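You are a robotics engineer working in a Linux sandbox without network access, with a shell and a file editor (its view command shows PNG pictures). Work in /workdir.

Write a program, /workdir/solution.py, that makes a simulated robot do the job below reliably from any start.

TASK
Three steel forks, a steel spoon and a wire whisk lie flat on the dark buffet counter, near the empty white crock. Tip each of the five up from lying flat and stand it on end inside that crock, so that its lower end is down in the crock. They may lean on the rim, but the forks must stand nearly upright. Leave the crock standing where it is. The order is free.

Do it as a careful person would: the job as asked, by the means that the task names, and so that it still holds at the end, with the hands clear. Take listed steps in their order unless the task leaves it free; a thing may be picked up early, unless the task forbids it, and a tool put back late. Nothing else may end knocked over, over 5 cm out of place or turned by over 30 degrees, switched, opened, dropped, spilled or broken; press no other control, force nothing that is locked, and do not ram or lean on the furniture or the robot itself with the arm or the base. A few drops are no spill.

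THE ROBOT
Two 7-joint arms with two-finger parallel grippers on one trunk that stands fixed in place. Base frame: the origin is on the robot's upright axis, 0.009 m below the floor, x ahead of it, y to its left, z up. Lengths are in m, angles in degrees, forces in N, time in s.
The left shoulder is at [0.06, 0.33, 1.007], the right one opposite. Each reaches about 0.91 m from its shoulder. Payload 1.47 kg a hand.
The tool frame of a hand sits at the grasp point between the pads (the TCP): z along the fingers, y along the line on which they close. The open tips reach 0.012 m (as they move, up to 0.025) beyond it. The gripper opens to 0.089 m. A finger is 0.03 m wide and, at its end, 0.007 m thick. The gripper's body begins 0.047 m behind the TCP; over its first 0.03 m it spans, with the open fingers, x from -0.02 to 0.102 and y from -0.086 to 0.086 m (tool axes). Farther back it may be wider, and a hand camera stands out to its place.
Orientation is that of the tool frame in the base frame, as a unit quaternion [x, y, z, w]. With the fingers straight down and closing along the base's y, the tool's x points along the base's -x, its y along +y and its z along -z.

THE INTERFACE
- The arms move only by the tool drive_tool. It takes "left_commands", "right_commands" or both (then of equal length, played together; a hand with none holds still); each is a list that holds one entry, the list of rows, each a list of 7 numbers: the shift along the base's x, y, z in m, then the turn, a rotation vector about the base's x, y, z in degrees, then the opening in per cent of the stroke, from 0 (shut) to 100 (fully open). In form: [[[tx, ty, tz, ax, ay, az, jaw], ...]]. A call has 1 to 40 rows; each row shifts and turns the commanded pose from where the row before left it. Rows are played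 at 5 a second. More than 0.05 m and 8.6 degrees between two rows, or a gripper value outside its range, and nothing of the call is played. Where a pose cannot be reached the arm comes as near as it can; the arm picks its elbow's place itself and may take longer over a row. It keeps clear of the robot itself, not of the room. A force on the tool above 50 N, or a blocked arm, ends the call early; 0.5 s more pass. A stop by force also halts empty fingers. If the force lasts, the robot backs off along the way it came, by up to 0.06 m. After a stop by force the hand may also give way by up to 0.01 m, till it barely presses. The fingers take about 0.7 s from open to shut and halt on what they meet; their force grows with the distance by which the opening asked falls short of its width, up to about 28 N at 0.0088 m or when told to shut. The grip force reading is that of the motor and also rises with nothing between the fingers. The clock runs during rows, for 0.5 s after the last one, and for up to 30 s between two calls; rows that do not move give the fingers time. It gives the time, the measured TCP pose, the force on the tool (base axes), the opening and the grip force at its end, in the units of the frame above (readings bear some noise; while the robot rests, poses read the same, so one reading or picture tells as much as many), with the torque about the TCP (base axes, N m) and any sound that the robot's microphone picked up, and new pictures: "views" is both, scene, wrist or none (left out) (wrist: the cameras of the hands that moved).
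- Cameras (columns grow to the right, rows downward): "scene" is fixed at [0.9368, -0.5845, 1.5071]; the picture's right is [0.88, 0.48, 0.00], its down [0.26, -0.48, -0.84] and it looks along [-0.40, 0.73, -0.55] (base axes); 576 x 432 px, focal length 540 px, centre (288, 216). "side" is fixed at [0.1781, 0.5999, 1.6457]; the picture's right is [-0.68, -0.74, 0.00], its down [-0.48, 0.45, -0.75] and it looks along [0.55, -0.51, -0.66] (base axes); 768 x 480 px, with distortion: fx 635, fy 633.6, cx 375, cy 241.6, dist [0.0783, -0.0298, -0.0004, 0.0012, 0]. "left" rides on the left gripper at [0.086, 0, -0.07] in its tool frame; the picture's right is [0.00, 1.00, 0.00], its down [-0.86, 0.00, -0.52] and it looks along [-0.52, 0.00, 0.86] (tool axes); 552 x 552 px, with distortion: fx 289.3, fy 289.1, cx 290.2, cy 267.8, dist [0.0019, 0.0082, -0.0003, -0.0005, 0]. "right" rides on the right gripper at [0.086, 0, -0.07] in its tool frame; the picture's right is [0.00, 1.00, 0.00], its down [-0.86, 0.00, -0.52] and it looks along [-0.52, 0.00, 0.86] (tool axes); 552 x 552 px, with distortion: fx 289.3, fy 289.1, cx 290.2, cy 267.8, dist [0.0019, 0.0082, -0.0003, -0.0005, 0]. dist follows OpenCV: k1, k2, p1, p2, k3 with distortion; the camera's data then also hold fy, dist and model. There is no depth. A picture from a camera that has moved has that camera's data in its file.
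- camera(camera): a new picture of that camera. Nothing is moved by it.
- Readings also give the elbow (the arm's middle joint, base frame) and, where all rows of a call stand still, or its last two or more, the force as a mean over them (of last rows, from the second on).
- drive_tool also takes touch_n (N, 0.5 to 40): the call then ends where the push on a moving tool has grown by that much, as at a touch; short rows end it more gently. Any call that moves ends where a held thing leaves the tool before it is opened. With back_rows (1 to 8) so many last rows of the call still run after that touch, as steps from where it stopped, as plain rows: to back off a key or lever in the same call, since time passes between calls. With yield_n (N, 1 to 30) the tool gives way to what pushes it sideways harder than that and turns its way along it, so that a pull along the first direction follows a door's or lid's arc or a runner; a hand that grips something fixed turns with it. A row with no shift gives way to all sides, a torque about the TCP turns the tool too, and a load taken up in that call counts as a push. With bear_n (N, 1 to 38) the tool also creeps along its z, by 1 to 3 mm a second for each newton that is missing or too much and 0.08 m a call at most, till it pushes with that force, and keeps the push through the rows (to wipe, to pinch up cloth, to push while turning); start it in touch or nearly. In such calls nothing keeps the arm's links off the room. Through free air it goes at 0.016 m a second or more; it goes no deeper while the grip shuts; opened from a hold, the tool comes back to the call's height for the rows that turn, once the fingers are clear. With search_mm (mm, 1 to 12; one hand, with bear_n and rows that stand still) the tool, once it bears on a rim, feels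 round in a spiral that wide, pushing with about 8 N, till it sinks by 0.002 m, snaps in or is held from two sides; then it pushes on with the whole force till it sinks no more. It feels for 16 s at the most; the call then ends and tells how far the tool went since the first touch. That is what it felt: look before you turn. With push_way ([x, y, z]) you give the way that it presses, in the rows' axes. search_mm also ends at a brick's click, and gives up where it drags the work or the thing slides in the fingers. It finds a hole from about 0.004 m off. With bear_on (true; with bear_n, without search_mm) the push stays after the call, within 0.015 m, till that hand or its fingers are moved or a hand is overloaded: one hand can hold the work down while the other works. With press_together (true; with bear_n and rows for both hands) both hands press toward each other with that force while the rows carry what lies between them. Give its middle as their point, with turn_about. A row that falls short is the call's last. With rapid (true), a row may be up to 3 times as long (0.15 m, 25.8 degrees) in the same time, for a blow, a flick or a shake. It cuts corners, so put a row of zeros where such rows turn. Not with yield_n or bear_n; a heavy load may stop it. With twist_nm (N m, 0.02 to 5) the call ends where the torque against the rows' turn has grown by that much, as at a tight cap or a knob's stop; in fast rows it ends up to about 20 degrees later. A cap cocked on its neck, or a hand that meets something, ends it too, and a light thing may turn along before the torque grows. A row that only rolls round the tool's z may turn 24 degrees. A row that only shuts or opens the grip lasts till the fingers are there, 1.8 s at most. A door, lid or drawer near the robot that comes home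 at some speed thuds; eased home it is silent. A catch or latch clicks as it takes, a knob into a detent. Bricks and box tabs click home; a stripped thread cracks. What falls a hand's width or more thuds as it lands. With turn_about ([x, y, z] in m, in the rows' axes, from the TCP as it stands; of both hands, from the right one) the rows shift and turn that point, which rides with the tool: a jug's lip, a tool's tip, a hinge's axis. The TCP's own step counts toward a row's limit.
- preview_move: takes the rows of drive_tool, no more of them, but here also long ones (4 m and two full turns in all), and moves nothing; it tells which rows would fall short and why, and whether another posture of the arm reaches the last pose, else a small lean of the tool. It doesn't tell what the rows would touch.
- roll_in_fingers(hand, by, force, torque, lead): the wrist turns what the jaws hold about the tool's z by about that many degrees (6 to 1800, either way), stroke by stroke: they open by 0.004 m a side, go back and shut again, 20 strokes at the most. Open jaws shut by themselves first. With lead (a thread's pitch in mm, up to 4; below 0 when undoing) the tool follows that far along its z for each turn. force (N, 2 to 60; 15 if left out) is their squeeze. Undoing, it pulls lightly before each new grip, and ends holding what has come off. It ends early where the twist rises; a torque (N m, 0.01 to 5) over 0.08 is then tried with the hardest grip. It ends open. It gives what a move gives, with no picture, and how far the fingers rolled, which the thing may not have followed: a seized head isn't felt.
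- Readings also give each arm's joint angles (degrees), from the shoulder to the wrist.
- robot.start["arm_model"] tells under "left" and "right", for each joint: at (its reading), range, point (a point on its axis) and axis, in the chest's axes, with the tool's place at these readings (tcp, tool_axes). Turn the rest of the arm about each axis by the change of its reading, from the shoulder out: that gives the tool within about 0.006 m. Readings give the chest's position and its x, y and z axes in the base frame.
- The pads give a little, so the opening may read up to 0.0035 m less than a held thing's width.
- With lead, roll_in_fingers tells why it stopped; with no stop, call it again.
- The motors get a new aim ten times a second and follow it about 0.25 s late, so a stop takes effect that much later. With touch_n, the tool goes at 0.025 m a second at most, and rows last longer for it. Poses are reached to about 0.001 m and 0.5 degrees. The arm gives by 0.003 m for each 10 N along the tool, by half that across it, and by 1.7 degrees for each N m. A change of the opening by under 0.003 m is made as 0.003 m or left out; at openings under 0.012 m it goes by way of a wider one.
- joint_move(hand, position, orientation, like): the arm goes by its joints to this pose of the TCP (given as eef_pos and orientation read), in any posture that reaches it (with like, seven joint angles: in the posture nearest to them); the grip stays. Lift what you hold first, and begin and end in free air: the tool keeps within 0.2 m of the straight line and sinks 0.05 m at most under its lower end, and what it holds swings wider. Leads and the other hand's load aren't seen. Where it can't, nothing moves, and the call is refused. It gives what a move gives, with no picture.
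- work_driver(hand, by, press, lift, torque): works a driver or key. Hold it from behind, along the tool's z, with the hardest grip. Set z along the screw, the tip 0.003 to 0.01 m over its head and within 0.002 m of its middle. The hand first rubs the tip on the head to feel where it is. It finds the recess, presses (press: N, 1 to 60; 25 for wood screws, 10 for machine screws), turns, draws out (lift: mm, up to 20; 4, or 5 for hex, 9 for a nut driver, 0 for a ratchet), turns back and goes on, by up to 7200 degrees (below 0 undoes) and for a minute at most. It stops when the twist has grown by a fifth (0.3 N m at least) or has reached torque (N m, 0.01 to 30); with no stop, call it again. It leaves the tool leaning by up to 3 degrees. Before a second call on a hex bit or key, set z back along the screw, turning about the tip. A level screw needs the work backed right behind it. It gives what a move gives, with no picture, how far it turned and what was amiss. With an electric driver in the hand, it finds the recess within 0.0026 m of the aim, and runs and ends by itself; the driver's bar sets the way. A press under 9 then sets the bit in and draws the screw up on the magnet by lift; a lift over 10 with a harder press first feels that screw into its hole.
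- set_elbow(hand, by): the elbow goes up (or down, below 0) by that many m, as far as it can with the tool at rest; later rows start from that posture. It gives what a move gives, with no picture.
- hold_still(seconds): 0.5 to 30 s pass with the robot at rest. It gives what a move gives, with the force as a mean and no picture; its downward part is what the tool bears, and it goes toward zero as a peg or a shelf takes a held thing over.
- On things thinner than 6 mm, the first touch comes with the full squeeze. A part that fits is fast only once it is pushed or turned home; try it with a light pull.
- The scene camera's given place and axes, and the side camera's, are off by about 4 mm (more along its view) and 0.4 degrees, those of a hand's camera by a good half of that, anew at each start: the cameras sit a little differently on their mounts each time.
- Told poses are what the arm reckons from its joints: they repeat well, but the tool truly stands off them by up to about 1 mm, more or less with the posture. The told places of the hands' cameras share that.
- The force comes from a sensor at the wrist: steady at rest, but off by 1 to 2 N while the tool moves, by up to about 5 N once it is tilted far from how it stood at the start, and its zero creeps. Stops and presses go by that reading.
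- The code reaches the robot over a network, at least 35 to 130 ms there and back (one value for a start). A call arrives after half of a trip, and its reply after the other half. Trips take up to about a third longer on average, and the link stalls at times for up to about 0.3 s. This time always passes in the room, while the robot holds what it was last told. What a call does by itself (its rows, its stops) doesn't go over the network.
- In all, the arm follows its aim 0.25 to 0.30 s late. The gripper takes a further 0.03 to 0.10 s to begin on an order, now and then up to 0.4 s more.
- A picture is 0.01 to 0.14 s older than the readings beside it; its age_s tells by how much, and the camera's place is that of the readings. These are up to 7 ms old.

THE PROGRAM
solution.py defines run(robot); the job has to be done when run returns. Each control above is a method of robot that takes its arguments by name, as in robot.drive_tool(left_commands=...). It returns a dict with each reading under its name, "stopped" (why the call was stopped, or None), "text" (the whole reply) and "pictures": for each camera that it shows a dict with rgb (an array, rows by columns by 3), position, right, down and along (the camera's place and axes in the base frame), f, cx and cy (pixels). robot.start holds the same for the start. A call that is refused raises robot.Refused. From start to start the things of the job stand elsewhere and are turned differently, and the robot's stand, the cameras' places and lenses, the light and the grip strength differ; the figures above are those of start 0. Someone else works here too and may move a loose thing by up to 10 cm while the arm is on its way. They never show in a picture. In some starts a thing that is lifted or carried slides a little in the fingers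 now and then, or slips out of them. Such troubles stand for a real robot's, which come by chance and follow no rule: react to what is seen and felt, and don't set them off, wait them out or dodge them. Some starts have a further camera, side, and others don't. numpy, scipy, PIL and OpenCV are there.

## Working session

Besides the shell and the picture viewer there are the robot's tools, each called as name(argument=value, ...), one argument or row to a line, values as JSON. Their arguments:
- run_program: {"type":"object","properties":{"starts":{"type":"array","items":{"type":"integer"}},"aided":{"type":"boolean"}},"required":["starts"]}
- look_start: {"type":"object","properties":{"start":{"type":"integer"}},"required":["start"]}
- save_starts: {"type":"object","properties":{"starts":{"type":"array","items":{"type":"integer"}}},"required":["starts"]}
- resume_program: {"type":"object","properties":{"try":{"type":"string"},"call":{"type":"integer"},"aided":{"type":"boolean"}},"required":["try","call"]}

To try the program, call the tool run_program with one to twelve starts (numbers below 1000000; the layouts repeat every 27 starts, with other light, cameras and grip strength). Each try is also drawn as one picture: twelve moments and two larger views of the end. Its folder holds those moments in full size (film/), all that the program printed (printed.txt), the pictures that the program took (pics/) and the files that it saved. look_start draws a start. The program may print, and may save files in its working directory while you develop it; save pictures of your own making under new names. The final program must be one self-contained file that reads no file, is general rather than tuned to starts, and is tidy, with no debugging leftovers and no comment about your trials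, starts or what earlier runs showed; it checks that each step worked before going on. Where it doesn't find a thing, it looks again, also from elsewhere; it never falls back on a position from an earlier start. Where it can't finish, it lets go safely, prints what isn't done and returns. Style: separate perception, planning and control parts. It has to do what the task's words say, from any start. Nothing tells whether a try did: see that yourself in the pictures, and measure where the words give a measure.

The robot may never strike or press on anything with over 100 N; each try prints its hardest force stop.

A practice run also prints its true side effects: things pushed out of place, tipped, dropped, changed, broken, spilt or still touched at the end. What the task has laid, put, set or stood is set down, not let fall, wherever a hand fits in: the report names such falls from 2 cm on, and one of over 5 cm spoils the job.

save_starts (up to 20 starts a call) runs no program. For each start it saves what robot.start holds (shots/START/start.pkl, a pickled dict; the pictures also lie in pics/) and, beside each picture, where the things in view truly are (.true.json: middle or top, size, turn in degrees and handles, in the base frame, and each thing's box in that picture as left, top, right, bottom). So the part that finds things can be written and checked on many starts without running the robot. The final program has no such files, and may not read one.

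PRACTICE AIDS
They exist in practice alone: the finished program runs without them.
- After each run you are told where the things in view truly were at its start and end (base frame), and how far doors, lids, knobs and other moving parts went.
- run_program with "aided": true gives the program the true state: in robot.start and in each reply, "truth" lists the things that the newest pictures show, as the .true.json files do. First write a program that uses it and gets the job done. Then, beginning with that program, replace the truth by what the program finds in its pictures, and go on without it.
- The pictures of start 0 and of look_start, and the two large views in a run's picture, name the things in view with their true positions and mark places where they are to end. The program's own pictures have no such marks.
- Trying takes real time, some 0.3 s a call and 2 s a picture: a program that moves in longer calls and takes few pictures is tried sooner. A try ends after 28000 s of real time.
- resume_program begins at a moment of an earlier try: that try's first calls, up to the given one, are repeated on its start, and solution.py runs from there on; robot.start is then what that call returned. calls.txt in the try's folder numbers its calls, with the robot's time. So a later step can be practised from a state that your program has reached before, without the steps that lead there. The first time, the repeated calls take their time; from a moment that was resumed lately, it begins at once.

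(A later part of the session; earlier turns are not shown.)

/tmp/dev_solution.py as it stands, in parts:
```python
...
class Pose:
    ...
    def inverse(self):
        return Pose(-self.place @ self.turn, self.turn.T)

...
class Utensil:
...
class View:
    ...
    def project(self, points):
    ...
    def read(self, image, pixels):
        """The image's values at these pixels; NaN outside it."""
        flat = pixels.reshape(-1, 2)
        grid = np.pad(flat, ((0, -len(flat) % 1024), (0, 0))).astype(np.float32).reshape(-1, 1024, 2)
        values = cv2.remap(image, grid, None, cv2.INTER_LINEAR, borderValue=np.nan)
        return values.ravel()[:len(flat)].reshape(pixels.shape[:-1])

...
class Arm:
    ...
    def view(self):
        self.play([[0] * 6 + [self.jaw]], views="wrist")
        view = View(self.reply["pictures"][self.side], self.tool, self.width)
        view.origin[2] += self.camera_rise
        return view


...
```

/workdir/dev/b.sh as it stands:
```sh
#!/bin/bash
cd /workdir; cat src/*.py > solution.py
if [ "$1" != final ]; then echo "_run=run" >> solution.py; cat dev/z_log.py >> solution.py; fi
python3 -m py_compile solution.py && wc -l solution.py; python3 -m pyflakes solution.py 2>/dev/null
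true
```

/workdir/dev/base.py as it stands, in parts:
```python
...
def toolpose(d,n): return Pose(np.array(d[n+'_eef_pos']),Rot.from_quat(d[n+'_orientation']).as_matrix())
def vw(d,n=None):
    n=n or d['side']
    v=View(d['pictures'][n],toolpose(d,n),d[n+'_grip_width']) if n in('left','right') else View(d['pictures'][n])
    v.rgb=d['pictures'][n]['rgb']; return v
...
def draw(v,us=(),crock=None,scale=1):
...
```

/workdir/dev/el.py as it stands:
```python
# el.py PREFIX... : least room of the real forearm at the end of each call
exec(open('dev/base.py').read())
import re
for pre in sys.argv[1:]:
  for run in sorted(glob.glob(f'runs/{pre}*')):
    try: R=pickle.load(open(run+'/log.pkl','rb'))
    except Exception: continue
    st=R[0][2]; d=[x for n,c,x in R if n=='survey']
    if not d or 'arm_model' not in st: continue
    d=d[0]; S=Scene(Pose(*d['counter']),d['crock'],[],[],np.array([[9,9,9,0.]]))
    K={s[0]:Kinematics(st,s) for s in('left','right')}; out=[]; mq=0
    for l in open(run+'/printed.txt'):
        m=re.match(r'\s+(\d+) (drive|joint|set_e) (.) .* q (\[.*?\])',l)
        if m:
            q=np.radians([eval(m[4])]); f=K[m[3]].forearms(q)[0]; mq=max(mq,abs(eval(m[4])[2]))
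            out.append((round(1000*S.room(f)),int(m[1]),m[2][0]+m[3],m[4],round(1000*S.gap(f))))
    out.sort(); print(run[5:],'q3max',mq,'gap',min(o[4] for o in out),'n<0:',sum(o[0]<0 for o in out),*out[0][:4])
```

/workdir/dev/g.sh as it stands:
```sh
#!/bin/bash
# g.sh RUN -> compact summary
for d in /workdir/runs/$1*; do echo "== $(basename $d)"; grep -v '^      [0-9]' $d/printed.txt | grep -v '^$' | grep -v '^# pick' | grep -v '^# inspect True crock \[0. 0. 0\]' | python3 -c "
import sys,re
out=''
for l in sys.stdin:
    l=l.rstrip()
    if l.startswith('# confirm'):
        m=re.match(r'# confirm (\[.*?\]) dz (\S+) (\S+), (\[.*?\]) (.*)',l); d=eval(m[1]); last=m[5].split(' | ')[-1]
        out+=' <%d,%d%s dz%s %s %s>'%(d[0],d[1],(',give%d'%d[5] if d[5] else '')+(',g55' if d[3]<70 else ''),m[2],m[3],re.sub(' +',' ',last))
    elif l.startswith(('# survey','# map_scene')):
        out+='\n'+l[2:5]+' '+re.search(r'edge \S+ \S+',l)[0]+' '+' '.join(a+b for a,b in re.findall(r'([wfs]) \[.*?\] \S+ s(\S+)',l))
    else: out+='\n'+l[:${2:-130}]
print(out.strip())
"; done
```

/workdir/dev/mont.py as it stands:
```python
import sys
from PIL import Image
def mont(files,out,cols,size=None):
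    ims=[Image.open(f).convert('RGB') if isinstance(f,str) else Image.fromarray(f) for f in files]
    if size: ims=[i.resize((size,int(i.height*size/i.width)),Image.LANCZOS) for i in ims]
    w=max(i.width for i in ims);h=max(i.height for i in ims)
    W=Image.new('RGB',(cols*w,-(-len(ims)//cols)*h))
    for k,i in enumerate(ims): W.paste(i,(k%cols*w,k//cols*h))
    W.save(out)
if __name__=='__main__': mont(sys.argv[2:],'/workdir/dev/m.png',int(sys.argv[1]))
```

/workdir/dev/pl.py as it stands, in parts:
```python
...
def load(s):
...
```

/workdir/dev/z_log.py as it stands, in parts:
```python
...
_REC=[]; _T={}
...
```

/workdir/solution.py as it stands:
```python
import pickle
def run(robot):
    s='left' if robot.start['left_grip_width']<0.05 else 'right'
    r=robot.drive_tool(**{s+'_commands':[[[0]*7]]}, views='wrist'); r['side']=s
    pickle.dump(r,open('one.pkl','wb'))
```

resume_program(
  try="055_start1065",
  call=176,
  aided=true,
)

```text
start 1065: the program ran to its end; ended at 362 s after 1 calls; force stops 0; side effects: crock fork8 is still touched; picture: runs/057_start1065/film.png
truly, at the start (base frame, m): fork middle [0.639, 0.063, 0.859], turned 175.0 degrees; fork middle [0.649, 0.137, 0.859], turned -3.0 degrees; fork middle [0.652, 0.207, 0.859], turned -3.0 degrees; spoon middle [0.732, 0.007, 0.859], turned -5.0 degrees; cutlery crock middle [0.828, 0.129, 0.92], turned -3.0 degrees; whisk middle [0.715, 0.343, 0.879], turned 37.0 degrees; serving tongs middle [0.589, -0.305, 0.895], turned -89.0 degrees
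truly, at the end (base frame, m): fork middle [0.816, 0.169, 0.941], turned -67.0 degrees; fork middle [0.649, 0.137, 0.859], turned -3.0 degrees; fork middle [0.805, 0.139, 1.089], turned -8.0 degrees; spoon middle [0.849, 0.098, 0.939], turned 117.0 degrees; cutlery crock middle [0.828, 0.129, 0.92], turned -3.0 degrees; whisk middle [0.859, 0.157, 1.002], turned 24.0 degrees; granola dispenser knob middle [0.971, 0.092, 1.052], turned to -0.0 degrees (shut 0.0, open 360.0); oat rings dispenser knob middle [0.98, 0.282, 1.052], turned to -0.0 degrees (shut 0.0, open 360.0); granola dispenser middle [1.012, 0.09, 1.107], turned -93.0 degrees; granola dispenser lid middle [1.036, 0.089, 1.369], turned to -0.0 degrees (shut 0.0, open 88.0); oat rings dispenser middle [1.021, 0.28, 1.107], turned -93.0 degrees; oat rings dispenser lid middle [1.045, 0.279, 1.369], turned to -0.0 degrees (shut 0.0, open 88.0); serving tongs middle [0.589, -0.305, 0.895], turned -89.0 degrees; bread loaf middle [0.684, -0.403, 0.916], turned -90.0 degrees; bread loaf middle [0.692, -0.227, 0.916], turned -90.0 degrees; corn flakes dispenser knob middle [0.989, 0.472, 1.052], turned to -0.0 degrees (shut 0.0, open 360.0)
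truly, parts that move: oat rings dispenser knob turns from 0 (shut) to 360 (open) degrees: -0 at the start, -0 to -0 on the way, -0 at the end; granola dispenser knob turns from 0 (shut) to 360 (open) degrees: -0 at the start, -0 to -0 on the way, -0 at the end; cereal cabinet drawer slides from 0 (shut) to 400 (open) mm: 75.9 at the start, 75.9 to 75.9 on the way, 75.9 at the end; corn flakes dispenser knob turns from 0 (shut) to 360 (open) degrees: -0 at the start, -0 to -0 on the way, -0 at the end; milk jug lid turns from 0 (shut) to 85 (open) degrees: -0 at the start, -0 to -0 on the way, -0 at the end; granola dispenser lid turns from 0 (shut) to 88 (open) degrees: -0 at the start, -0 to -0 on the way, -0 at the end; oat rings dispenser lid turns from 0 (shut) to 88 (open) degrees: -0 at the start, -0 to -0 on the way, -0 at the end
```

```bash
cd /workdir && export OMP_NUM_THREADS=1 OPENBLAS_NUM_THREADS=1 && cat > /tmp/t.py <<'E'
exec(open('dev/base.py').read())
L=pickle.load(open('runs/055_start1065/log.pkl','rb'))
d=[x for n,c,x in L if n=='inspect' and c==177][0]; pic=[x for n,c,x in L if n=='pic' and c==177][0]
(nm,p,t,s),stn=d['held'][0]; held=toolpose(pic,'left').inverse()@Pose(p,t)
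ims=[]
for r in('056','057'):
    o=pickle.load(open(f'runs/{r}_start1065/one.pkl','rb')); v=vw(o); u=Utensil(FORK,toolpose(o,'left')@held)
    ims+=[cv2.resize(v.rgb,None,fx=2,fy=2,interpolation=cv2.INTER_CUBIC)[:800,440:720],draw(v,[u],scale=2)[:800,440:720]]
v=vw(pic); u=Utensil(FORK,Pose(p,t)); x,y=(v.project(p)*5).astype(int)
ims+=[draw(v,[u],scale=5)[y-400:y+400,x-140:x+140]]
mont(ims,'dev/m.png',5)
E
python3 /tmp/t.py
```

```text
(no output)
```

View /workdir/dev/m.png

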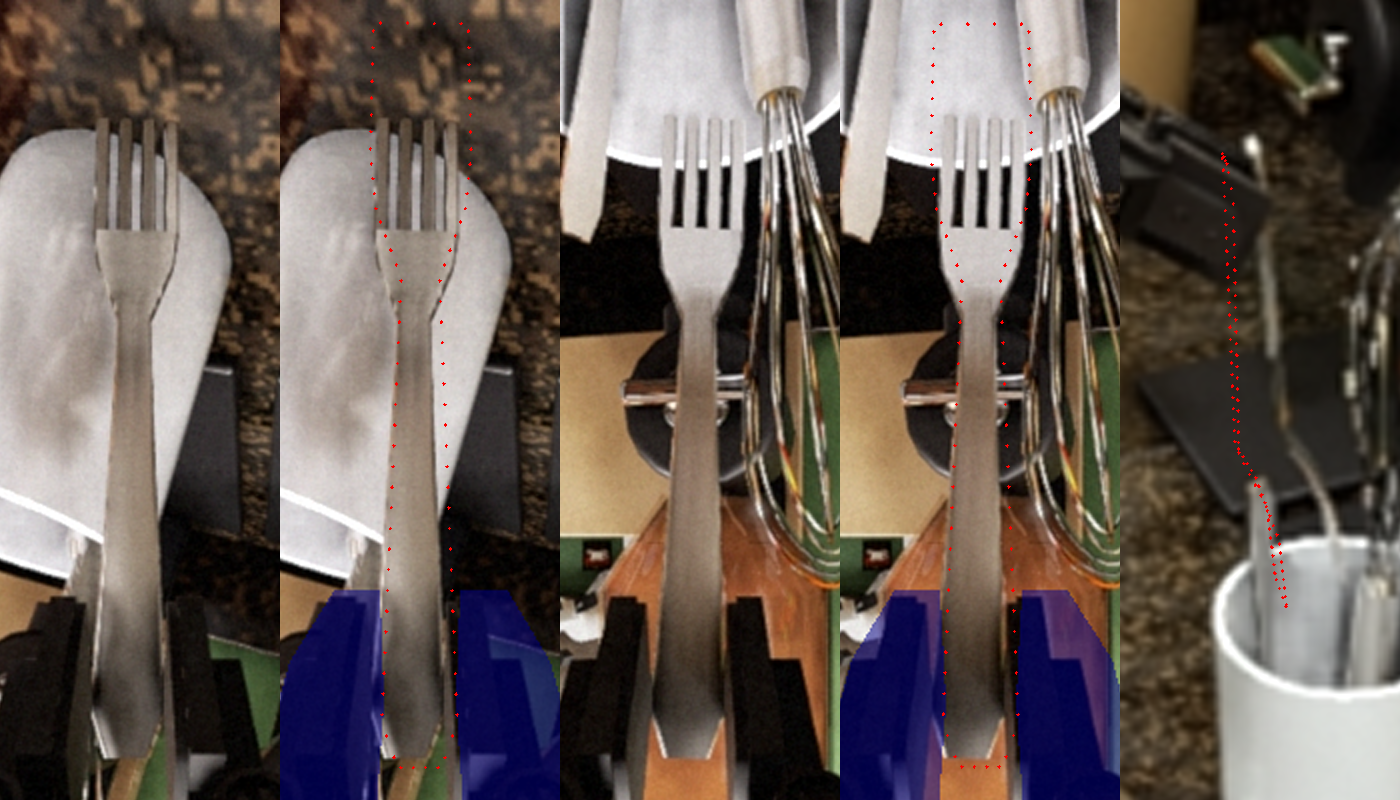

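```bash
cd /workdir && rm -rf dev/src_v11 && cp -r src dev/src_v11 && dev/b.sh && cat >> solution.py <<'E'
_i1,_i2=Job.inspect,Job.insert
def _hv(j,g,tag):
    if g.held.shape is not WHISK:
        j.arm.view(); _REC.append((tag,_T['n'],dict(name=g.held.shape.name,face=(g.held.shape.face.place,g.held.shape.face.turn),held=(g.held.pose.place,g.held.pose.turn),station=g.station)))
def _a(j,g): _hv(j,g,'over'); return _i1(j,g)
def _b(j,g,p): _hv(j,g,'tipped'); return _i2(j,g,p)
Job.inspect,Job.insert=_a,_b
E
```

```text
1639 solution.py
```

run_program(
  starts=[1148,1149,1150,1151,1152,1153,1154,1155,1157,1165,1169,1171],
  aided=true,
)

```text
start 1148: the program ran to its end; ended at 518 s after 263 calls; force stops 0; side effects: none; picture: runs/058_start1148/film.png
truly, at the start (base frame, m): fork middle [0.549, -0.459, 0.856], turned -50.0 degrees; fork middle [0.58, -0.333, 0.855], turned -51.0 degrees; fork middle [0.635, -0.289, 0.855], turned -51.0 degrees; spoon middle [0.432, -0.46, 0.856], turned -24.0 degrees; cutlery crock middle [0.693, -0.474, 0.916], turned -51.0 degrees; whisk middle [0.801, -0.262, 0.875], turned -24.0 degrees; bread loaf middle [0.336, -0.607, 0.913], turned -138.0 degrees; cereal-side toaster cancel button middle [0.439, -0.685, 0.887], slid to -0.0 (shut 0.0, open 0.002); serving tongs middle [0.209, -0.581, 0.892], turned -137.0 degrees; cereal-side toaster lever middle [0.491, -0.796, 0.972], slid to -0.0 (shut 0.0, open 0.076); cereal-side toaster browning dial middle [0.39, -0.719, 0.887], turned to 100.0 degrees (shut 0.0, open 250.0); bread board middle [0.236, -0.623, 0.863], turned -137.0 degrees; bread loaf middle [0.199, -0.718, 0.913], turned -138.0 degrees; cereal-side toaster middle [0.502,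 -0.81, 0.944], turned -141.0 degrees; granola dispenser knob middle [0.76, -0.605, 1.049], turned to -0.0 degrees (shut 0.0, open 360.0)
truly, at the end (base frame, m): fork middle [0.651, -0.466, 0.939], turned -26.0 degrees; fork middle [0.658, -0.496, 0.939], turned 2.0 degrees; fork middle [0.668, -0.439, 0.938], turned -45.0 degrees; spoon middle [0.714, -0.504, 0.936], turned 135.0 degrees; cutlery crock middle [0.693, -0.474, 0.916], turned -51.0 degrees; whisk middle [0.707, -0.436, 0.99], turned 65.0 degrees; apple middle [1.037, 0.08, 1.07], turned -77.0 degrees
truly, parts that move: cereal-side toaster cancel button slides from 0 (shut) to 2 (open) mm: -0 at the start, -0 to -0 on the way, -0 at the end; cereal-side toaster lever slides from 0 (shut) to 76 (open) mm: -0 at the start, -0 to -0 on the way, -0 at the end; cereal-side toaster browning dial turns from 0 (shut) to 250 (open) degrees: 100 at the start, 100 to 100 on the way, 100 at the end; granola dispenser knob turns from 0 (shut) to 360 (open) degrees: -0 at the start, -0 to -0 on the way, -0 at the end; milk jug lid turns from 0 (shut) to 85 (open) degrees: -0 at the start, -0 to -0 on the way, -0 at the end; oat rings dispenser knob turns from 0 (shut) to 360 (open) degrees: -0 at the start, -0 to -0 on the way, -0 at the end; cereal cabinet drawer slides from 0 (shut) to 400 (open) mm: 0 at the start, 0 to 0 on the way, 0 at the end; corn flakes dispenser knob turns from 0 (shut) to 360 (open) degrees: -0 at the start, -0 to -0 on the way, -0 at the end

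start 1149: the program ran to its end; ended at 486 s after 246 calls; force stops 0; side effects: none; picture: runs/058_start1149/film.png
truly, at the start (base frame, m): fork middle [0.649, 0.203, 0.863], turned 12.0 degrees; fork middle [0.576, 0.29, 0.863], turned 6.0 degrees; fork middle [0.569, 0.36, 0.863], turned 6.0 degrees; spoon middle [0.59, 0.131, 0.863], turned 6.0 degrees; cutlery crock middle [0.755, 0.308, 0.924], turned 6.0 degrees; whisk middle [0.623, 0.518, 0.883], turned 32.0 degrees; cream cheese portion middle [0.599, -0.491, 0.891], turned -175.0 degrees; cream cheese portion middle [0.586, -0.453, 0.871], turned -129.0 degrees; cream cheese portion middle [0.58, -0.512, 0.871], turned -108.0 degrees; cream cheese portion middle [0.65, -0.455, 0.891], turned 85.0 degrees; cream cheese portion middle [0.641, -0.428, 0.871], turned 149.0 degrees; steel buffet bowl middle [0.635, -0.488, 0.884], turned -106.0 degrees; cream cheese portion middle [0.635, -0.488, 0.871], turned -78.0 degrees; cream cheese portion middle [0.655, -0.518, 0.891], turned 58.0 degrees; cream cheese portion middle [0.629, -0.548, 0.871], turned 114.0 degrees
truly, at the end (base frame, m): fork middle [0.712, 0.308, 0.946], turned -13.0 degrees; fork middle [0.732, 0.274, 0.946], turned 49.0 degrees; fork middle [0.731, 0.344, 0.946], turned -49.0 degrees; spoon middle [0.782, 0.28, 0.944], turned 138.0 degrees; cutlery crock middle [0.755, 0.308, 0.924], turned 6.0 degrees; whisk middle [0.782, 0.339, 1.007], turned 23.0 degrees; butter portion middle [0.929, -0.327, 1.203], turned -85.0 degrees; bread loaf middle [0.69, -0.239, 0.921], turned -81.0 degrees; serving tongs middle [0.582, -0.156, 0.9], turned -80.0 degrees; bread loaf middle [0.672, -0.064, 0.921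], turned -81.0 degrees; peanut butter portion middle [0.938, -0.387, 1.204], turned -83.0 degrees; bread board middle [0.632, -0.157, 0.871], turned -80.0 degrees; butter portion middle [0.991, -0.322, 1.203], turned -87.0 degrees; cream cheese portion middle [0.941, -0.447, 1.206], turned -85.0 degrees; butter portion middle [0.954, -0.324, 1.053], turned -87.0 degrees; cereal-side toaster browning dial middle [0.796, -0.08, 0.895], turned to 100.0 degrees (shut 0.0, open 250.0)
truly, parts that move: cereal-side toaster browning dial turns from 0 (shut) to 250 (open) degrees: 100 at the start, 100 to 100 on the way, 100 at the end; milk jug lid turns from 0 (shut) to 85 (open) degrees: -0 at the start, -0 to -0 on the way, -0 at the end; cereal-side toaster cancel button slides from 0 (shut) to 2 (open) mm: -0 at the start, -0 to -0 on the way, -0 at the end; oat rings dispenser knob turns from 0 (shut) to 360 (open) degrees: -0 at the start, -0 to -0 on the way, -0 at the end; granola dispenser knob turns from 0 (shut) to 360 (open) degrees: -0 at the start, -0 to -0 on the way, -0 at the end; cereal cabinet drawer slides from 0 (shut) to 400 (open) mm: 0 at the start, 0 to 0 on the way, 0 at the end; corn flakes dispenser knob turns from 0 (shut) to 360 (open) degrees: -0 at the start, -0 to -0 on the way, -0 at the end; cereal-side toaster lever slides from 0 (shut) to 76 (open) mm: -0 at the start, -0 to -0 on the way, -0 at the end

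start 1150: the program ran to its end; ended at 445 s after 232 calls; force stops 0; side effects: none; picture: runs/058_start1150/film.png
truly, at the start (base frame, m): fork middle [0.631, 0.235, 0.861], turned -168.0 degrees; fork middle [0.606, 0.287, 0.86], turned 6.0 degrees; fork middle [0.598, 0.357, 0.86], turned 6.0 degrees; spoon middle [0.656, 0.12, 0.861], turned -168.0 degrees; cutlery crock middle [0.785, 0.308, 0.922], turned 6.0 degrees; whisk middle [0.655, 0.507, 0.881], turned 39.0 degrees
truly, at the end (base frame, m): fork middle [0.764, 0.345, 0.943], turned -53.0 degrees; fork middle [0.763, 0.273, 0.943], turned 48.0 degrees; fork middle [0.742, 0.306, 0.943], turned -11.0 degrees; spoon middle [0.812, 0.281, 0.941], turned 137.0 degrees; cutlery crock middle [0.785, 0.308, 0.922], turned 6.0 degrees; whisk middle [0.811, 0.338, 1.005], turned 18.0 degrees; serving tongs middle [0.617, -0.158, 0.897], turned -80.0 degrees; bread loaf middle [0.726, -0.24, 0.918], turned -81.0 degrees; bread loaf middle [0.706, -0.066, 0.918], turned -81.0 degrees; bread board middle [0.666, -0.159, 0.868], turned -80.0 degrees; cereal-side toaster browning dial middle [0.83, -0.08, 0.892], turned to 100.0 degrees (shut 0.0, open 250.0)
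truly, parts that move: cereal-side toaster browning dial turns from 0 (shut) to 250 (open) degrees: 100 at the start, 100 to 100 on the way, 100 at the end; milk jug lid turns from 0 (shut) to 85 (open) degrees: -0 at the start, -0 to -0 on the way, -0 at the end; cereal cabinet drawer slides from 0 (shut) to 400 (open) mm: 38.6 at the start, 38.6 to 38.6 on the way, 38.6 at the end; cereal-side toaster cancel button slides from 0 (shut) to 2 (open) mm: -0 at the start, -0 to -0 on the way, -0 at the end; oat rings dispenser knob turns from 0 (shut) to 360 (open) degrees: -0 at the start, -0 to -0 on the way, -0 at the end; granola dispenser knob turns from 0 (shut) to 360 (open) degrees: -0 at the start, -0 to -0 on the way, -0 at the end; corn flakes dispenser knob turns from 0 (shut) to 360 (open) degrees: -0 at the start, -0 to -0 on the way, -0 at the end; cereal-side toaster lever slides from 0 (shut) to 76 (open) mm: -0 at the start, -0 to -0 on the way, -0 at the end

start 1151: the program ran to its end; ended at 436 s after 226 calls; force stops 0; side effects: none; picture: runs/058_start1151/film.png
truly, at the start (base frame, m): fork middle [0.638, 0.213, 0.859], turned 8.0 degrees; fork middle [0.579, 0.292, 0.859], turned 6.0 degrees; fork middle [0.572, 0.361, 0.859], turned 6.0 degrees; spoon middle [0.653, 0.092, 0.859], turned -178.0 degrees; cutlery crock middle [0.758, 0.31, 0.92], turned 6.0 degrees; whisk middle [0.641, 0.481, 0.879], turned 162.0 degrees
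truly, at the end (base frame, m): fork middle [0.734, 0.345, 0.942], turned -51.0 degrees; fork middle [0.735, 0.274, 0.942], turned 51.0 degrees; fork middle [0.715, 0.307, 0.941], turned -10.0 degrees; spoon middle [0.783, 0.281, 0.94], turned 139.0 degrees; cutlery crock middle [0.758, 0.31, 0.92], turned 6.0 degrees; whisk middle [0.786, 0.337, 1.002], turned 33.0 degrees; bread loaf middle [0.692, -0.237, 0.916], turned -81.0 degrees; serving tongs middle [0.584, -0.154, 0.895], turned -80.0 degrees; bread loaf middle [0.675, -0.062, 0.916], turned -81.0 degrees; bread board middle [0.634, -0.155, 0.866], turned -80.0 degrees; butter portion middle [0.956, -0.322, 1.049], turned -87.0 degrees; cereal-side toaster browning dial middle [0.798, -0.078, 0.89], turned to 100.0 degrees (shut 0.0, open 250.0)
truly, parts that move: cereal-side toaster browning dial turns from 0 (shut) to 250 (open) degrees: 100 at the start, 100 to 100 on the way, 100 at the end; milk jug lid turns from 0 (shut) to 85 (open) degrees: -0 at the start, -0 to -0 on the way, -0 at the end; cereal-side toaster cancel button slides from 0 (shut) to 2 (open) mm: -0 at the start, -0 to -0 on the way, -0 at the end; oat rings dispenser knob turns from 0 (shut) to 360 (open) degrees: -0 at the start, -0 to -0 on the way, -0 at the end; granola dispenser knob turns from 0 (shut) to 360 (open) degrees: -0 at the start, -0 to -0 on the way, -0 at the end; corn flakes dispenser knob turns from 0 (shut) to 360 (open) degrees: -0 at the start, -0 to -0 on the way, -0 at the end; cereal cabinet drawer slides from 0 (shut) to 400 (open) mm: 0 at the start, 0 to 0 on the way, 0 at the end; cereal-side toaster lever slides from 0 (shut) to 76 (open) mm: -0 at the start, -0 to -0 on the way, -0 at the end

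start 1152: the program ran to its end; ended at 450 s after 229 calls; force stops 0; side effects: none; picture: runs/058_start1152/film.png
truly, at the start (base frame, m): fork middle [0.6, 0.21, 0.853], turned 4.0 degrees; fork middle [0.605, 0.27, 0.854], turned 174.0 degrees; fork middle [0.618, 0.33, 0.854], turned -1.0 degrees; spoon middle [0.64, 0.086, 0.854], turned 6.0 degrees; cutlery crock middle [0.775, 0.293, 0.914], turned 4.0 degrees; whisk middle [0.648, 0.498, 0.873], turned 9.0 degrees; serving tongs middle [0.586, -0.166, 0.89], turned -82.0 degrees; bread loaf middle [0.68, -0.077, 0.911], turned -83.0 degrees; bread board middle [0.636, -0.168, 0.861], turned -82.0 degrees
truly, at the end (base frame, m): fork middle [0.751, 0.325, 0.936], turned -50.0 degrees; fork middle [0.754, 0.256, 0.937], turned 49.0 degrees; fork middle [0.732, 0.29, 0.936], turned -16.0 degrees; spoon middle [0.8, 0.264, 0.935], turned 139.0 degrees; cutlery crock middle [0.775, 0.292, 0.914], turned 4.0 degrees; whisk middle [0.798, 0.325, 0.997], turned 42.0 degrees; bread loaf middle [0.692, -0.252, 0.911], turned -83.0 degrees; serving tongs middle [0.586, -0.166, 0.89], turned -82.0 degrees; bread loaf middle [0.68, -0.077, 0.911], turned -83.0 degrees; bread board middle [0.636, -0.168, 0.861], turned -82.0 degrees; butter portion middle [0.953, -0.345, 1.044], turned -89.0 degrees; cereal-side toaster browning dial middle [0.803, -0.096, 0.885], turned to 100.0 degrees (shut 0.0, open 250.0)
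truly, parts that move: cereal-side toaster browning dial turns from 0 (shut) to 250 (open) degrees: 100 at the start, 100 to 100 on the way, 100 at the end; milk jug lid turns from 0 (shut) to 85 (open) degrees: -0 at the start, -0 to -0 on the way, -0 at the end; cereal-side toaster cancel button slides from 0 (shut) to 2 (open) mm: -0 at the start, -0 to -0 on the way, -0 at the end; oat rings dispenser knob turns from 0 (shut) to 360 (open) degrees: -0 at the start, -0 to -0 on the way, -0 at the end; granola dispenser knob turns from 0 (shut) to 360 (open) degrees: -0 at the start, -0 to -0 on the way, -0 at the end; corn flakes dispenser knob turns from 0 (shut) to 360 (open) degrees: -0 at the start, -0 to -0 on the way, -0 at the end; cereal cabinet drawer slides from 0 (shut) to 400 (open) mm: 0 at the start, 0 to 0 on the way, 0 at the end; cereal-side toaster lever slides from 0 (shut) to 76 (open) mm: -0 at the start, -0 to -0 on the way, -0 at the end

start 1153: the program ran to its end; ended at 424 s after 227 calls; force stops 0; side effects: none; picture: runs/058_start1153/film.png
truly, at the start (base frame, m): fork middle [0.585, 0.119, 0.857], turned 6.0 degrees; fork middle [0.578, 0.188, 0.857], turned 6.0 degrees; fork middle [0.566, 0.297, 0.857], turned 2.0 degrees; spoon middle [0.682, -0.001, 0.857], turned -16.0 degrees; cutlery crock middle [0.757, 0.206, 0.918], turned 6.0 degrees; whisk middle [0.611, 0.362, 0.876], turned 6.0 degrees
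truly, at the end (base frame, m): fork middle [0.744, 0.247, 0.94], turned -64.0 degrees; fork middle [0.73, 0.175, 0.939], turned 38.0 degrees; fork middle [0.717, 0.213, 0.939], turned -19.0 degrees; spoon middle [0.781, 0.176, 0.938], turned 127.0 degrees; cutlery crock middle [0.757, 0.206, 0.918], turned 6.0 degrees; whisk middle [0.784, 0.239, 0.999], turned 42.0 degrees; serving tongs middle [0.584, -0.258, 0.893], turned -80.0 degrees; bread loaf middle [0.675, -0.166, 0.914], turned -81.0 degrees; bread loaf middle [0.692, -0.341, 0.914], turned -81.0 degrees; bread board middle [0.634, -0.258, 0.864], turned -80.0 degrees
truly, parts that move: milk jug lid turns from 0 (shut) to 85 (open) degrees: -0 at the start, -0 to -0 on the way, -0 at the end; cereal-side toaster cancel button slides from 0 (shut) to 2 (open) mm: -0 at the start, -0 to -0 on the way, -0 at the end; cereal-side toaster browning dial turns from 0 (shut) to 250 (open) degrees: 100 at the start, 100 to 100 on the way, 100 at the end; granola dispenser knob turns from 0 (shut) to 360 (open) degrees: -0 at the start, -0 to -0 on the way, -0 at the end; oat rings dispenser knob turns from 0 (shut) to 360 (open) degrees: -0 at the start, -0 to -0 on the way, -0 at the end; cereal cabinet drawer slides from 0 (shut) to 400 (open) mm: 0 at the start, 0 to 0 on the way, 0 at the end; corn flakes dispenser knob turns from 0 (shut) to 360 (open) degrees: -0 at the start, -0 to -0 on the way, -0 at the end; cereal-side toaster lever slides from 0 (shut) to 76 (open) mm: -0 at the start, -0 to -0 on the way, -0 at the end

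start 1154: the program ran to its end; ended at 1184 s after 575 calls; force stops 0; side effects: none; picture: runs/058_start1154/film.png
truly, at the start (base frame, m): fork middle [0.602, 0.2, 0.854], turned 6.0 degrees; fork middle [0.595, 0.27, 0.854], turned 6.0 degrees; fork middle [0.587, 0.339, 0.854], turned 6.0 degrees; spoon middle [0.693, 0.111, 0.855], turned -35.0 degrees; cutlery crock middle [0.773, 0.29, 0.916], turned 6.0 degrees; whisk middle [0.649, 0.479, 0.875], turned -161.0 degrees; serving tongs middle [0.605, -0.176, 0.891], turned -80.0 degrees; bread loaf middle [0.695, -0.083, 0.912], turned -81.0 degrees; bread board middle [0.655, -0.176, 0.862], turned -80.0 degrees
truly, at the end (base frame, m): fork middle [0.749, 0.323, 0.937], turned -54.0 degrees; fork middle [0.73, 0.287, 0.938], turned -21.0 degrees; fork middle [0.75, 0.26, 0.939], turned 45.0 degrees; spoon middle [0.796, 0.26, 0.935], turned 139.0 degrees; cutlery crock middle [0.773, 0.29, 0.916], turned 6.0 degrees; whisk middle [0.801, 0.318, 0.998], turned 38.0 degrees; serving tongs middle [0.605, -0.176, 0.891], turned -80.0 degrees; bread loaf middle [0.715, -0.258, 0.912], turned -81.0 degrees; bread loaf middle [0.695, -0.083, 0.912], turned -81.0 degrees; bread board middle [0.655, -0.176, 0.862], turned -80.0 degrees
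truly, parts that move: milk jug lid turns from 0 (shut) to 85 (open) degrees: -0 at the start, -0 to -0 on the way, -0 at the end; cereal-side toaster cancel button slides from 0 (shut) to 2 (open) mm: -0 at the start, -0 to -0 on the way, -0 at the end; cereal-side toaster browning dial turns from 0 (shut) to 250 (open) degrees: 100 at the start, 100 to 100 on the way, 100 at the end; granola dispenser knob turns from 0 (shut) to 360 (open) degrees: -0 at the start, -0 to -0 on the way, -0 at the end; oat rings dispenser knob turns from 0 (shut) to 360 (open) degrees: -0 at the start, -0 to -0 on the way, -0 at the end; cereal cabinet drawer slides from 0 (shut) to 400 (open) mm: 0 at the start, 0 to 0 on the way, 0 at the end; corn flakes dispenser knob turns from 0 (shut) to 360 (open) degrees: -0 at the start, -0 to -0 on the way, -0 at the end; cereal-side toaster lever slides from 0 (shut) to 76 (open) mm: -0 at the start, -0 to -0 on the way, -0 at the end

start 1155: the program ran to its end; ended at 550 s after 264 calls; force stops 0; side effects: none; picture: runs/058_start1155/film.png
truly, at the start (base frame, m): fork middle [0.631, 0.053, 0.861], turned -4.0 degrees; fork middle [0.628, 0.132, 0.861], turned 170.0 degrees; fork middle [0.64, 0.236, 0.861], turned 143.0 degrees; spoon middle [0.622, -0.037, 0.861], turned -4.0 degrees; cutlery crock middle [0.815, 0.11, 0.922], turned -4.0 degrees; whisk middle [0.698, 0.393, 0.881], turned 160.0 degrees; cream cheese portion middle [0.525, -0.651, 0.889], turned 175.0 degrees; cream cheese portion middle [0.519, -0.611, 0.869], turned -139.0 degrees; cream cheese portion middle [0.502, -0.668, 0.869], turned -118.0 degrees; cream cheese portion middle [0.581, -0.624, 0.889], turned 75.0 degrees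; cream cheese portion middle [0.577, -0.596, 0.869], turned 139.0 degrees; steel buffet bowl middle [0.56, -0.654, 0.882], turned -115.0 degrees; cream cheese portion middle [0.56, -0.654, 0.869], turned -88.0 degrees; cream cheese portion middle [0.575, -0.686, 0.889], turned 48.0 degrees; cream cheese portion middle [0.544, -0.711, 0.869], turned 104.0 degrees; bread loaf middle [0.657, -0.418, 0.919], turned -91.0 degrees
truly, at the end (base frame, m): fork middle [0.805, 0.153, 0.944], turned -68.0 degrees; fork middle [0.784, 0.084, 0.944], turned 35.0 degrees; fork middle [0.778, 0.125, 0.944], turned -26.0 degrees; spoon middle [0.838, 0.081, 0.942], turned 118.0 degrees; cutlery crock middle [0.817, 0.11, 0.922], turned -3.0 degrees; whisk middle [0.848, 0.128, 1.006], turned 18.0 degrees; serving tongs middle [0.565, -0.317, 0.898], turned -90.0 degrees; bread loaf middle [0.657, -0.418, 0.919], turned -91.0 degrees; bread loaf middle [0.67, -0.243, 0.919], turned -91.0 degrees; bread board middle [0.614, -0.327, 0.869], turned -90.0 degrees
truly, parts that move: milk jug lid turns from 0 (shut) to 85 (open) degrees: -0 at the start, -0 to -0 on the way, -0 at the end; cereal-side toaster cancel button slides from 0 (shut) to 2 (open) mm: -0 at the start, -0 to -0 on the way, -0 at the end; cereal-side toaster browning dial turns from 0 (shut) to 250 (open) degrees: 100 at the start, 100 to 100 on the way, 100 at the end; granola dispenser knob turns from 0 (shut) to 360 (open) degrees: -0 at the start, -0 to -0 on the way, -0 at the end; oat rings dispenser knob turns from 0 (shut) to 360 (open) degrees: -0 at the start, -0 to -0 on the way, -0 at the end; cereal cabinet drawer slides from 0 (shut) to 400 (open) mm: 0 at the start, 0 to 0 on the way, 0 at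 the end; corn flakes dispenser knob turns from 0 (shut) to 360 (open) degrees: -0 at the start, -0 to -0 on the way, -0 at the end; cereal-side toaster lever slides from 0 (shut) to 76 (open) mm: -0 at the start, -0 to -0 on the way, -0 at the end

start 1157: the program ran to its end; ended at 447 s after 229 calls; force stops 0; side effects: none; picture: runs/058_start1157/film.png
truly, at the start (base frame, m): fork middle [0.609, 0.062, 0.848], turned -8.0 degrees; fork middle [0.618, 0.155, 0.849], turned -1.0 degrees; fork middle [0.622, 0.201, 0.849], turned 176.0 degrees; spoon middle [0.648, -0.052, 0.849], turned -173.0 degrees; cutlery crock middle [0.799, 0.152, 0.91], turned -1.0 degrees; whisk middle [0.671, 0.311, 0.868], turned -1.0 degrees
truly, at the end (base frame, m): fork middle [0.78, 0.191, 0.932], turned -63.0 degrees; fork middle [0.766, 0.125, 0.931], turned 32.0 degrees; fork middle [0.758, 0.16, 0.931], turned -22.0 degrees; spoon middle [0.816, 0.12, 0.929], turned 123.0 degrees; cutlery crock middle [0.799, 0.152, 0.91], turned -1.0 degrees; whisk middle [0.828, 0.182, 0.991], turned 32.0 degrees; serving tongs middle [0.572, -0.289, 0.885], turned -87.0 degrees; bread loaf middle [0.67, -0.384, 0.906], turned -88.0 degrees; bread loaf middle [0.673, -0.208, 0.906], turned -88.0 degrees; butter portion middle [0.898, -0.499, 1.189], turned -91.0 degrees; bread board middle [0.622, -0.295, 0.856], turned -87.0 degrees
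truly, parts that move: milk jug lid turns from 0 (shut) to 85 (open) degrees: -0 at the start, -0 to -0 on the way, -0 at the end; cereal-side toaster cancel button slides from 0 (shut) to 2 (open) mm: -0 at the start, -0 to -0 on the way, -0 at the end; cereal-side toaster browning dial turns from 0 (shut) to 250 (open) degrees: 100 at the start, 100 to 100 on the way, 100 at the end; granola dispenser knob turns from 0 (shut) to 360 (open) degrees: -0 at the start, -0 to -0 on the way, -0 at the end; oat rings dispenser knob turns from 0 (shut) to 360 (open) degrees: -0 at the start, -0 to -0 on the way, -0 at the end; cereal cabinet drawer slides from 0 (shut) to 400 (open) mm: 0 at the start, 0 to 0 on the way, 0 at the end; corn flakes dispenser knob turns from 0 (shut) to 360 (open) degrees: -0 at the start, -0 to -0 on the way, -0 at the end; cereal-side toaster lever slides from 0 (shut) to 76 (open) mm: -0 at the start, -0 to -0 on the way, -0 at the end

start 1165: the program ran to its end; ended at 540 s after 262 calls; force stops 0; side effects: none; picture: runs/058_start1165/film.png
truly, at the start (base frame, m): fork middle [0.553, -0.325, 0.866], turned 38.0 degrees; fork middle [0.651, -0.214, 0.866], turned -39.0 degrees; fork middle [0.695, -0.16, 0.866], turned -39.0 degrees; spoon middle [0.647, -0.417, 0.867], turned 146.0 degrees; cutlery crock middle [0.791, -0.328, 0.927], turned -39.0 degrees; whisk middle [0.807, -0.125, 0.886], turned -48.0 degrees
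truly, at the end (base frame, m): fork middle [0.75, -0.329, 0.949], turned -21.0 degrees; fork middle [0.765, -0.356, 0.948], turned 11.0 degrees; fork middle [0.766, -0.293, 0.949], turned -50.0 degrees; spoon middle [0.819, -0.353, 0.947], turned 148.0 degrees; cutlery crock middle [0.791, -0.328, 0.927], turned -39.0 degrees; whisk middle [0.814, -0.287, 1.009], turned 26.0 degrees; bread loaf middle [0.47, -0.533, 0.924], turned -126.0 degrees; serving tongs middle [0.341, -0.534, 0.903], turned -125.0 degrees; apple middle [1.011, 0.286, 1.081], turned -65.0 degrees
truly, parts that move: chafing dish heat dial turns from 0 (shut) to 120 (open) degrees: 0 at the start, 0 to 0 on the way, 0 at the end; chafing dish lid turns from 0 (shut) to 68 (open) degrees: -0 at the start, -0 to -0 on the way, -0 at the end; milk jug lid turns from 0 (shut) to 85 (open) degrees: -0 at the start, -0 to -0 on the way, -0 at the end; cereal-side toaster cancel button slides from 0 (shut) to 2 (open) mm: -0 at the start, -0 to -0 on the way, -0 at the end; cereal-side toaster browning dial turns from 0 (shut) to 250 (open) degrees: 100 at the start, 100 to 100 on the way, 100 at the end; granola dispenser knob turns from 0 (shut) to 360 (open) degrees: -0 at the start, -0 to -0 on the way, -0 at the end; oat rings dispenser knob turns from 0 (shut) to 360 (open) degrees: -0 at the start, -0 to -0 on the way, -0 at the end; cereal cabinet drawer slides from 0 (shut) to 400 (open) mm: 0 at the start, 0 to 0 on the way, 0 at the end

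start 1169: the program ran to its end; ended at 472 s after 244 calls; force stops 0; side effects: none; picture: runs/058_start1169/film.png
truly, at the start (base frame, m): fork middle [0.532, -0.383, 0.859], turned 125.0 degrees; crock top [0.701, -0.444, 0.858], turned -47.0 degrees; fork middle [0.577, -0.313, 0.859], turned -47.0 degrees; fork middle [0.718, -0.312, 0.859], turned -44.0 degrees; spoon middle [0.517, -0.505, 0.859], turned -44.0 degrees; cutlery crock middle [0.701, -0.444, 0.92], turned -47.0 degrees; whisk middle [0.79, -0.217, 0.879], turned -73.0 degrees; serving tongs middle [0.227, -0.589, 0.895], turned -133.0 degrees; bread loaf middle [0.355, -0.605, 0.916], turned -134.0 degrees
truly, at the end (base frame, m): fork middle [0.675, -0.409, 0.942], turned -62.0 degrees; fork middle [0.673, -0.476, 0.942], turned 1.0 degrees; fork middle [0.658, -0.442, 0.942], turned -20.0 degrees; spoon middle [0.72, -0.474, 0.939], turned 142.0 degrees; cutlery crock middle [0.701, -0.444, 0.92], turned -47.0 degrees; whisk middle [0.731, -0.412, 1.0], turned 20.0 degrees; apple middle [1.001, 0.134, 1.073], turned -72.0 degrees
truly, parts that move: chafing dish lid turns from 0 (shut) to 68 (open) degrees: -0 at the start, -0 to -0 on the way, -0 at the end; chafing dish heat dial turns from 0 (shut) to 120 (open) degrees: 0 at the start, 0 to 0 on the way, 0 at the end; milk jug lid turns from 0 (shut) to 85 (open) degrees: -0 at the start, -0 to -0 on the way, -0 at the end; cereal-side toaster cancel button slides from 0 (shut) to 2 (open) mm: -0 at the start, -0 to -0 on the way, -0 at the end; cereal-side toaster browning dial turns from 0 (shut) to 250 (open) degrees: 100 at the start, 100 to 100 on the way, 100 at the end; granola dispenser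 knob turns from 0 (shut) to 360 (open) degrees: -0 at the start, -0 to -0 on the way, -0 at the end; oat rings dispenser knob turns from 0 (shut) to 360 (open) degrees: -0 at the start, -0 to -0 on the way, -0 at the end; cereal cabinet drawer slides from 0 (shut) to 400 (open) mm: 0 at the start, 0 to 0 on the way, 0 at the end

start 1171: the program ran to its end; ended at 460 s after 230 calls; force stops 0; side effects: none; picture: runs/058_start1171/film.png
truly, at the start (base frame, m): fork middle [0.605, 0.049, 0.853], turned -17.0 degrees; fork middle [0.612, 0.137, 0.853], turned -4.0 degrees; fork middle [0.667, 0.231, 0.853], turned 178.0 degrees; spoon middle [0.642, -0.049, 0.853], turned 153.0 degrees; cutlery crock middle [0.777, 0.078, 0.914], turned -90.0 degrees; whisk middle [0.674, 0.345, 0.873], turned -166.0 degrees
truly, at the end (base frame, m): fork middle [0.769, 0.12, 0.936], turned -71.0 degrees; fork middle [0.742, 0.056, 0.936], turned 31.0 degrees; fork middle [0.738, 0.096, 0.936], turned -20.0 degrees; spoon middle [0.797, 0.047, 0.933], turned 115.0 degrees; cutlery crock middle [0.777, 0.078, 0.914], turned -90.0 degrees; whisk middle [0.809, 0.097, 0.997], turned 23.0 degrees; serving tongs middle [0.542, -0.304, 0.889], turned -90.0 degrees; bread loaf middle [0.635, -0.404, 0.91], turned -91.0 degrees; bread loaf middle [0.647, -0.228, 0.91], turned -91.0 degrees; bread board middle [0.591, -0.313, 0.86], turned -90.0 degrees
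truly, parts that move: milk jug lid turns from 0 (shut) to 85 (open) degrees: -0 at the start, -0 to -0 on the way, -0 at the end; cereal-side toaster cancel button slides from 0 (shut) to 2 (open) mm: -0 at the start, -0 to -0 on the way, -0 at the end; cereal-side toaster browning dial turns from 0 (shut) to 250 (open) degrees: 100 at the start, 100 to 100 on the way, 100 at the end; granola dispenser knob turns from 0 (shut) to 360 (open) degrees: -0 at the start, -0 to -0 on the way, -0 at the end; oat rings dispenser knob turns from 0 (shut) to 360 (open) degrees: -0 at the start, -0 to -0 on the way, -0 at the end; cereal cabinet drawer slides from 0 (shut) to 400 (open) mm: 0 at the start, 0 to 0 on the way, 0 at the end; corn flakes dispenser knob turns from 0 (shut) to 360 (open) degrees: -0 at the start, -0 to -0 on the way, -0 at the end; cereal-side toaster lever slides from 0 (shut) to 76 (open) mm: -0 at the start, -0 to -0 on the way, -0 at the end
```

```bash
cd /workdir && export OMP_NUM_THREADS=1 OPENBLAS_NUM_THREADS=1 && dev/g.sh 058 110 | grep -v '^All five' | sed 's/sur edge [^ ]* [^ ]* /sur /' | cut -c1-260; python3 dev/el.py 058 | cut -c1-60
```

```text
== 058_start1148
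sur w0.75 f0.85 f0.83 s0.82 f0.79 <-45,-40 dz2 0.91 s[-3 -1 -1] t79>
Looking again: the whisk is no longer where it was
sur w0.74 f0.86 f0.84 f0.79
# inspect False crock [0. 0. 0] score 0.66 shift [ 0.  2. -4] turn [0. 4. 1] err [ 3 14 -9] t84
# inspect False crock [0. 0. 0] score 0.54 shift [ 4.  4. -7] turn [-0.  7. -0] err [ 8 13 -5] t84
# inspect False crock [0. 0. 0] score 0.51 shift [ 4.  2. -8] turn [-0.  5.  2] err [ 6  9 -5] t82 <45,-50 dz-7 0.66 w[-1 -9 1] t84> <-180,-10 dz2 0.81 f[ 0 1 -2] t98> <137,-30 dz2 0.71 f[ 2 0 -1] t99> <-136,20 dz2 0.62 f[ 1 -1 -2] t99>
== 058_start1149
sur w0.72 s0.88 f0.85 f0.84 f0.79
Looking again: stopped in row 1 (left hand): the held thing left the tool; the commanded pose is now the measu
sur w0.73 f0.85 f0.84 s0.82 f0.78 <-45,-40 dz-1 0.91 s[-1 1 -1] t82>
# inspect False crock [0. 0. 0] score 0.63 shift [ 2. -1.  4] turn [ 0. -6. -0] err [-5 -3 -4] t90 <45,0 dz-1 0.62 w[ 3 -8 -3] t78> <125,-50 dz1 0.86 f[ 2 -1 -1] t98> <-180,-10 dz-1 0.89 f[ 2 0 -1] t99> <-125,50 dz0 0.88 f[-1 0 -1] t98>
== 058_start1150
sur w0.71 f0.86 f0.83 s0.82 f0.76 <-45,-40 dz-3 0.91 s[ 0 -1 -1] t81>
# inspect False crock [0. 0. 0] score 0.59 shift [ 1. -1.  0] turn [-0. -3.  2] err [-4 -4 -9] t89 <45,0 dz-6 0.62 w[ -1 -10 1] t80> <125,-50 dz-3 0.8 f[ 0 -2 -1] t99> <-180,-10 dz-1 0.94 f[ 3 1 -1] t100> <-125,50 dz-3 0.83 f[-1 1 -1] t99>
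== 058_start1151
sur w0.75 f0.80 s0.79 f0.78 f0.72 <-45,-40 dz1 0.87 s[ 1 0 -1] t82> <44,40 dz1 0.59 w[-3 -6 -3] t74> <125,-50 dz2 0.79 f[ 1 -2 -1] t99> <-180,-10 dz3 0.94 f[1 1 0] t99> <-125,50 dz2 0.91 f[-2 0 -1] t98>
== 058_start1152
sur w0.73 f0.88 f0.87 s0.83 f0.79 <-45,-40 dz-3 0.92 s[ 3 -1 -1] t82> <45,0 dz3 0.59 w[ 2 -9 -5] t84> <125,-50 dz-3 0.76 f[6 1 0] t101> <-180,-10 dz-2 0.87 f[5 2 0] t100> <-125,50 dz-2 0.67 f[-1 2 -1] t98>
== 058_start1153
sur w0.81 s0.89 f0.87 f0.79 f0.76 <-45,-40 dz-3 0.89 s[1 0 1] t81> <45,0 dz3 0.58 w[ -2 -11 5] t85> <125,-50 dz-3 0.75 f[ 0 -3 1] t98> <-180,-10 dz-4 0.89 f[ 3 -1 2] t100> <-125,50 dz-4 0.93 f[2 1 2] t100>
== 058_start1154
sur w0.67 s0.84 f0.82 f0.78 f0.72 <-45,-40 dz0 0.91 s[ 2 -2 0] t81> <44,40 dz-2 0.59 w[-2 -8 -1] t74> <125,-50 dz-1 0.75 f[ 3 -1 0] t100>
Looking again: stopped in row 12 (left hand): the held thing left the tool; the commanded pose is now the meas
sur f0.63 f0.92E
sur f0.74 f0.54E
Looking again: the fork did not come up with the fingers
sur f0.74 f0.54E <-180,-10 dz0 0.92 f[ 2 0 -1] t99>
# slide fork st -0.05 by [ 0.058 -0.017  0.   ]
sur f0.61O
Looking again: the fingers missed the fork
sur f0.98E
# slide fork st -0.05 by [0.06  0.003 0.   ]
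sur f0.55O
Looking again: the fingers missed the fork
sur f1.00E
# slide fork st -0.05 by [0.038 0.046 0.   ]
sur f0.95E
# slide fork st -0.05 by [0.03  0.052 0.   ]
sur f0.78O
Looking again: the fork is no longer where it was
sur f0.79O
Looking again: the fork is no longer where it was
sur f0.78O
Looking again: the fork is no longer where it was
sur f0.81O
Looking again: the fork is no longer where it was
sur f0.78O
# slide fork st -0.05 by [-0.04  -0.045  0.   ]
sur f0.69O
sur f0.56E
# slide fork st -0.02 by [0.046 0.039 0.   ]
sur f0.79O <-126,50 dz1 0.94 f[ 0 -5 -1] t81>
== 058_start1155
sur w0.70 f0.88 s0.88 f0.84 f0.79
Looking again: the spoon is no longer where it was
sur w0.74 f0.89 s0.88 f0.84 f0.81 <-45,-40 dz-2 0.91 s[-2 -1 -1] t80>
Looking again: stopped in row 1 (left hand): the held thing left the tool; the commanded pose is now the measu
sur w0.73 f0.87 f0.83 f0.78 <44,40 dz0 0.59 w[-2 1 -1] t79> <125,-50 dz-2 0.82 f[-1 -1 -2] t97> <-180,0 dz-3 0.84 f[-2 1 -2] t100> <-125,50 dz-1 0.81 f[ 1 1 -2] t100>
== 058_start1157
sur w0.81 f0.83 f0.83 s0.81 f0.76 <-45,-40 dz1 0.91 s[0 1 0] t80> <45,0 dz1 0.64 w[-4 -7 -3] t82> <125,-50 dz2 0.89 f[ 2 1 -1] t98> <-180,0 dz-2 0.9 f[-3 5 0] t102> <-125,50 dz0 0.88 f[0 0 0] t99>
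== 058_start1165
sur w0.74 f0.88 f0.86 s0.80 f0.80
Looking again: the fork is no longer where it was
sur w0.74 f0.85 f0.81 s0.80 f0.80 <-45,-40 dz-1 0.89 s[ 0 0 -1] t81>
# inspect False crock [0. 0. 0] score 0.72 shift [ 4.  5. -3] turn [-0.  3. -0] err [ 1  5 -3] t87
# inspect False crock [0. 0. 0] score 0.74 shift [ 5.  4. -6] turn [-0. -0.  0] err [ 3  0 -3] t89 <45,-40 dz-1 0.59 w[ -3 -12 -3] t89> <125,-50 dz-0 0.77 f[ 2 1 -1] t98> <-180,-10 dz-3 0.81 f[ 0 1 -1] t101> <-136,20 dz-3 0.91 f[ 0 -1 0] t102>
== 058_start1169
sur w0.66 s0.86 f0.84 f0.78 f0.74 <-45,-40 dz2 0.9 s[-3 0 0] t79>
# inspect False crock [0. 0. 0] score 0.76 shift [-3. -1. -0] turn [-0. -2. -2] err [-3  2 -1] t89 <45,-40 dz0 0.61 w[ -5 -15 -5] t87> <125,-50 dz2 0.75 f[ 4 4 -1] t98>
Looking again: the fork is no longer where it was
sur f0.79 f0.73 <-180,-10 dz3 0.89 f[-3 4 -1] t96> <-121,20 dz3 0.88 f[ 0 0 -1] t98>
== 058_start1171
sur w0.75 f0.83 f0.83 f0.79 s0.76 <-45,-40 dz1 0.91 s[-3 1 0] t79> <44,40 dz-3 0.62 w[-2 0 -5] t76> <125,-50 dz1 0.81 f[-3 2 -1] t98> <-180,0 dz3 0.94 f[-1 -1 -1] t97> <-125,50 dz2 0.76 f[ 2 0 -1] t98>
058_start1148 q3max 81 gap 106 n<0: 0 63 248 dl [0, 29, 11, 
058_start1149 q3max 143 gap 76 n<0: 0 34 93 dl [-63, 16, 30,
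058_start1150 q3max 133 gap 74 n<0: 0 51 73 dl [-54, 20, 26,
058_start1151 q3max 162 gap 66 n<0: 0 95 26 dl [2, 43, 29, 7
058_start1152 q3max 102 gap 71 n<0: 0 44 73 dl [-53, 19, 24,
058_start1153 q3max 87 gap 80 n<0: 0 50 128 dl [-23, 12, 9, 
058_start1154 q3max 90 gap 68 n<0: 0 83 440 jl [-15, -42, -1
058_start1155 q3max 108 gap 92 n<0: 0 57 93 dl [-22, 24, 17,
058_start1157 q3max 47 gap 74 n<0: 0 60 175 jl [12, 18, -27,
058_start1165 q3max 94 gap 101 n<0: 0 42 81 dr [-14, 31, 6, 
058_start1169 q3max 90 gap 126 n<0: 0 52 5 jl [-3, 24, 12, 6
058_start1171 q3max 90 gap 79 n<0: 0 58 177 jl [22, 20, -32,
```

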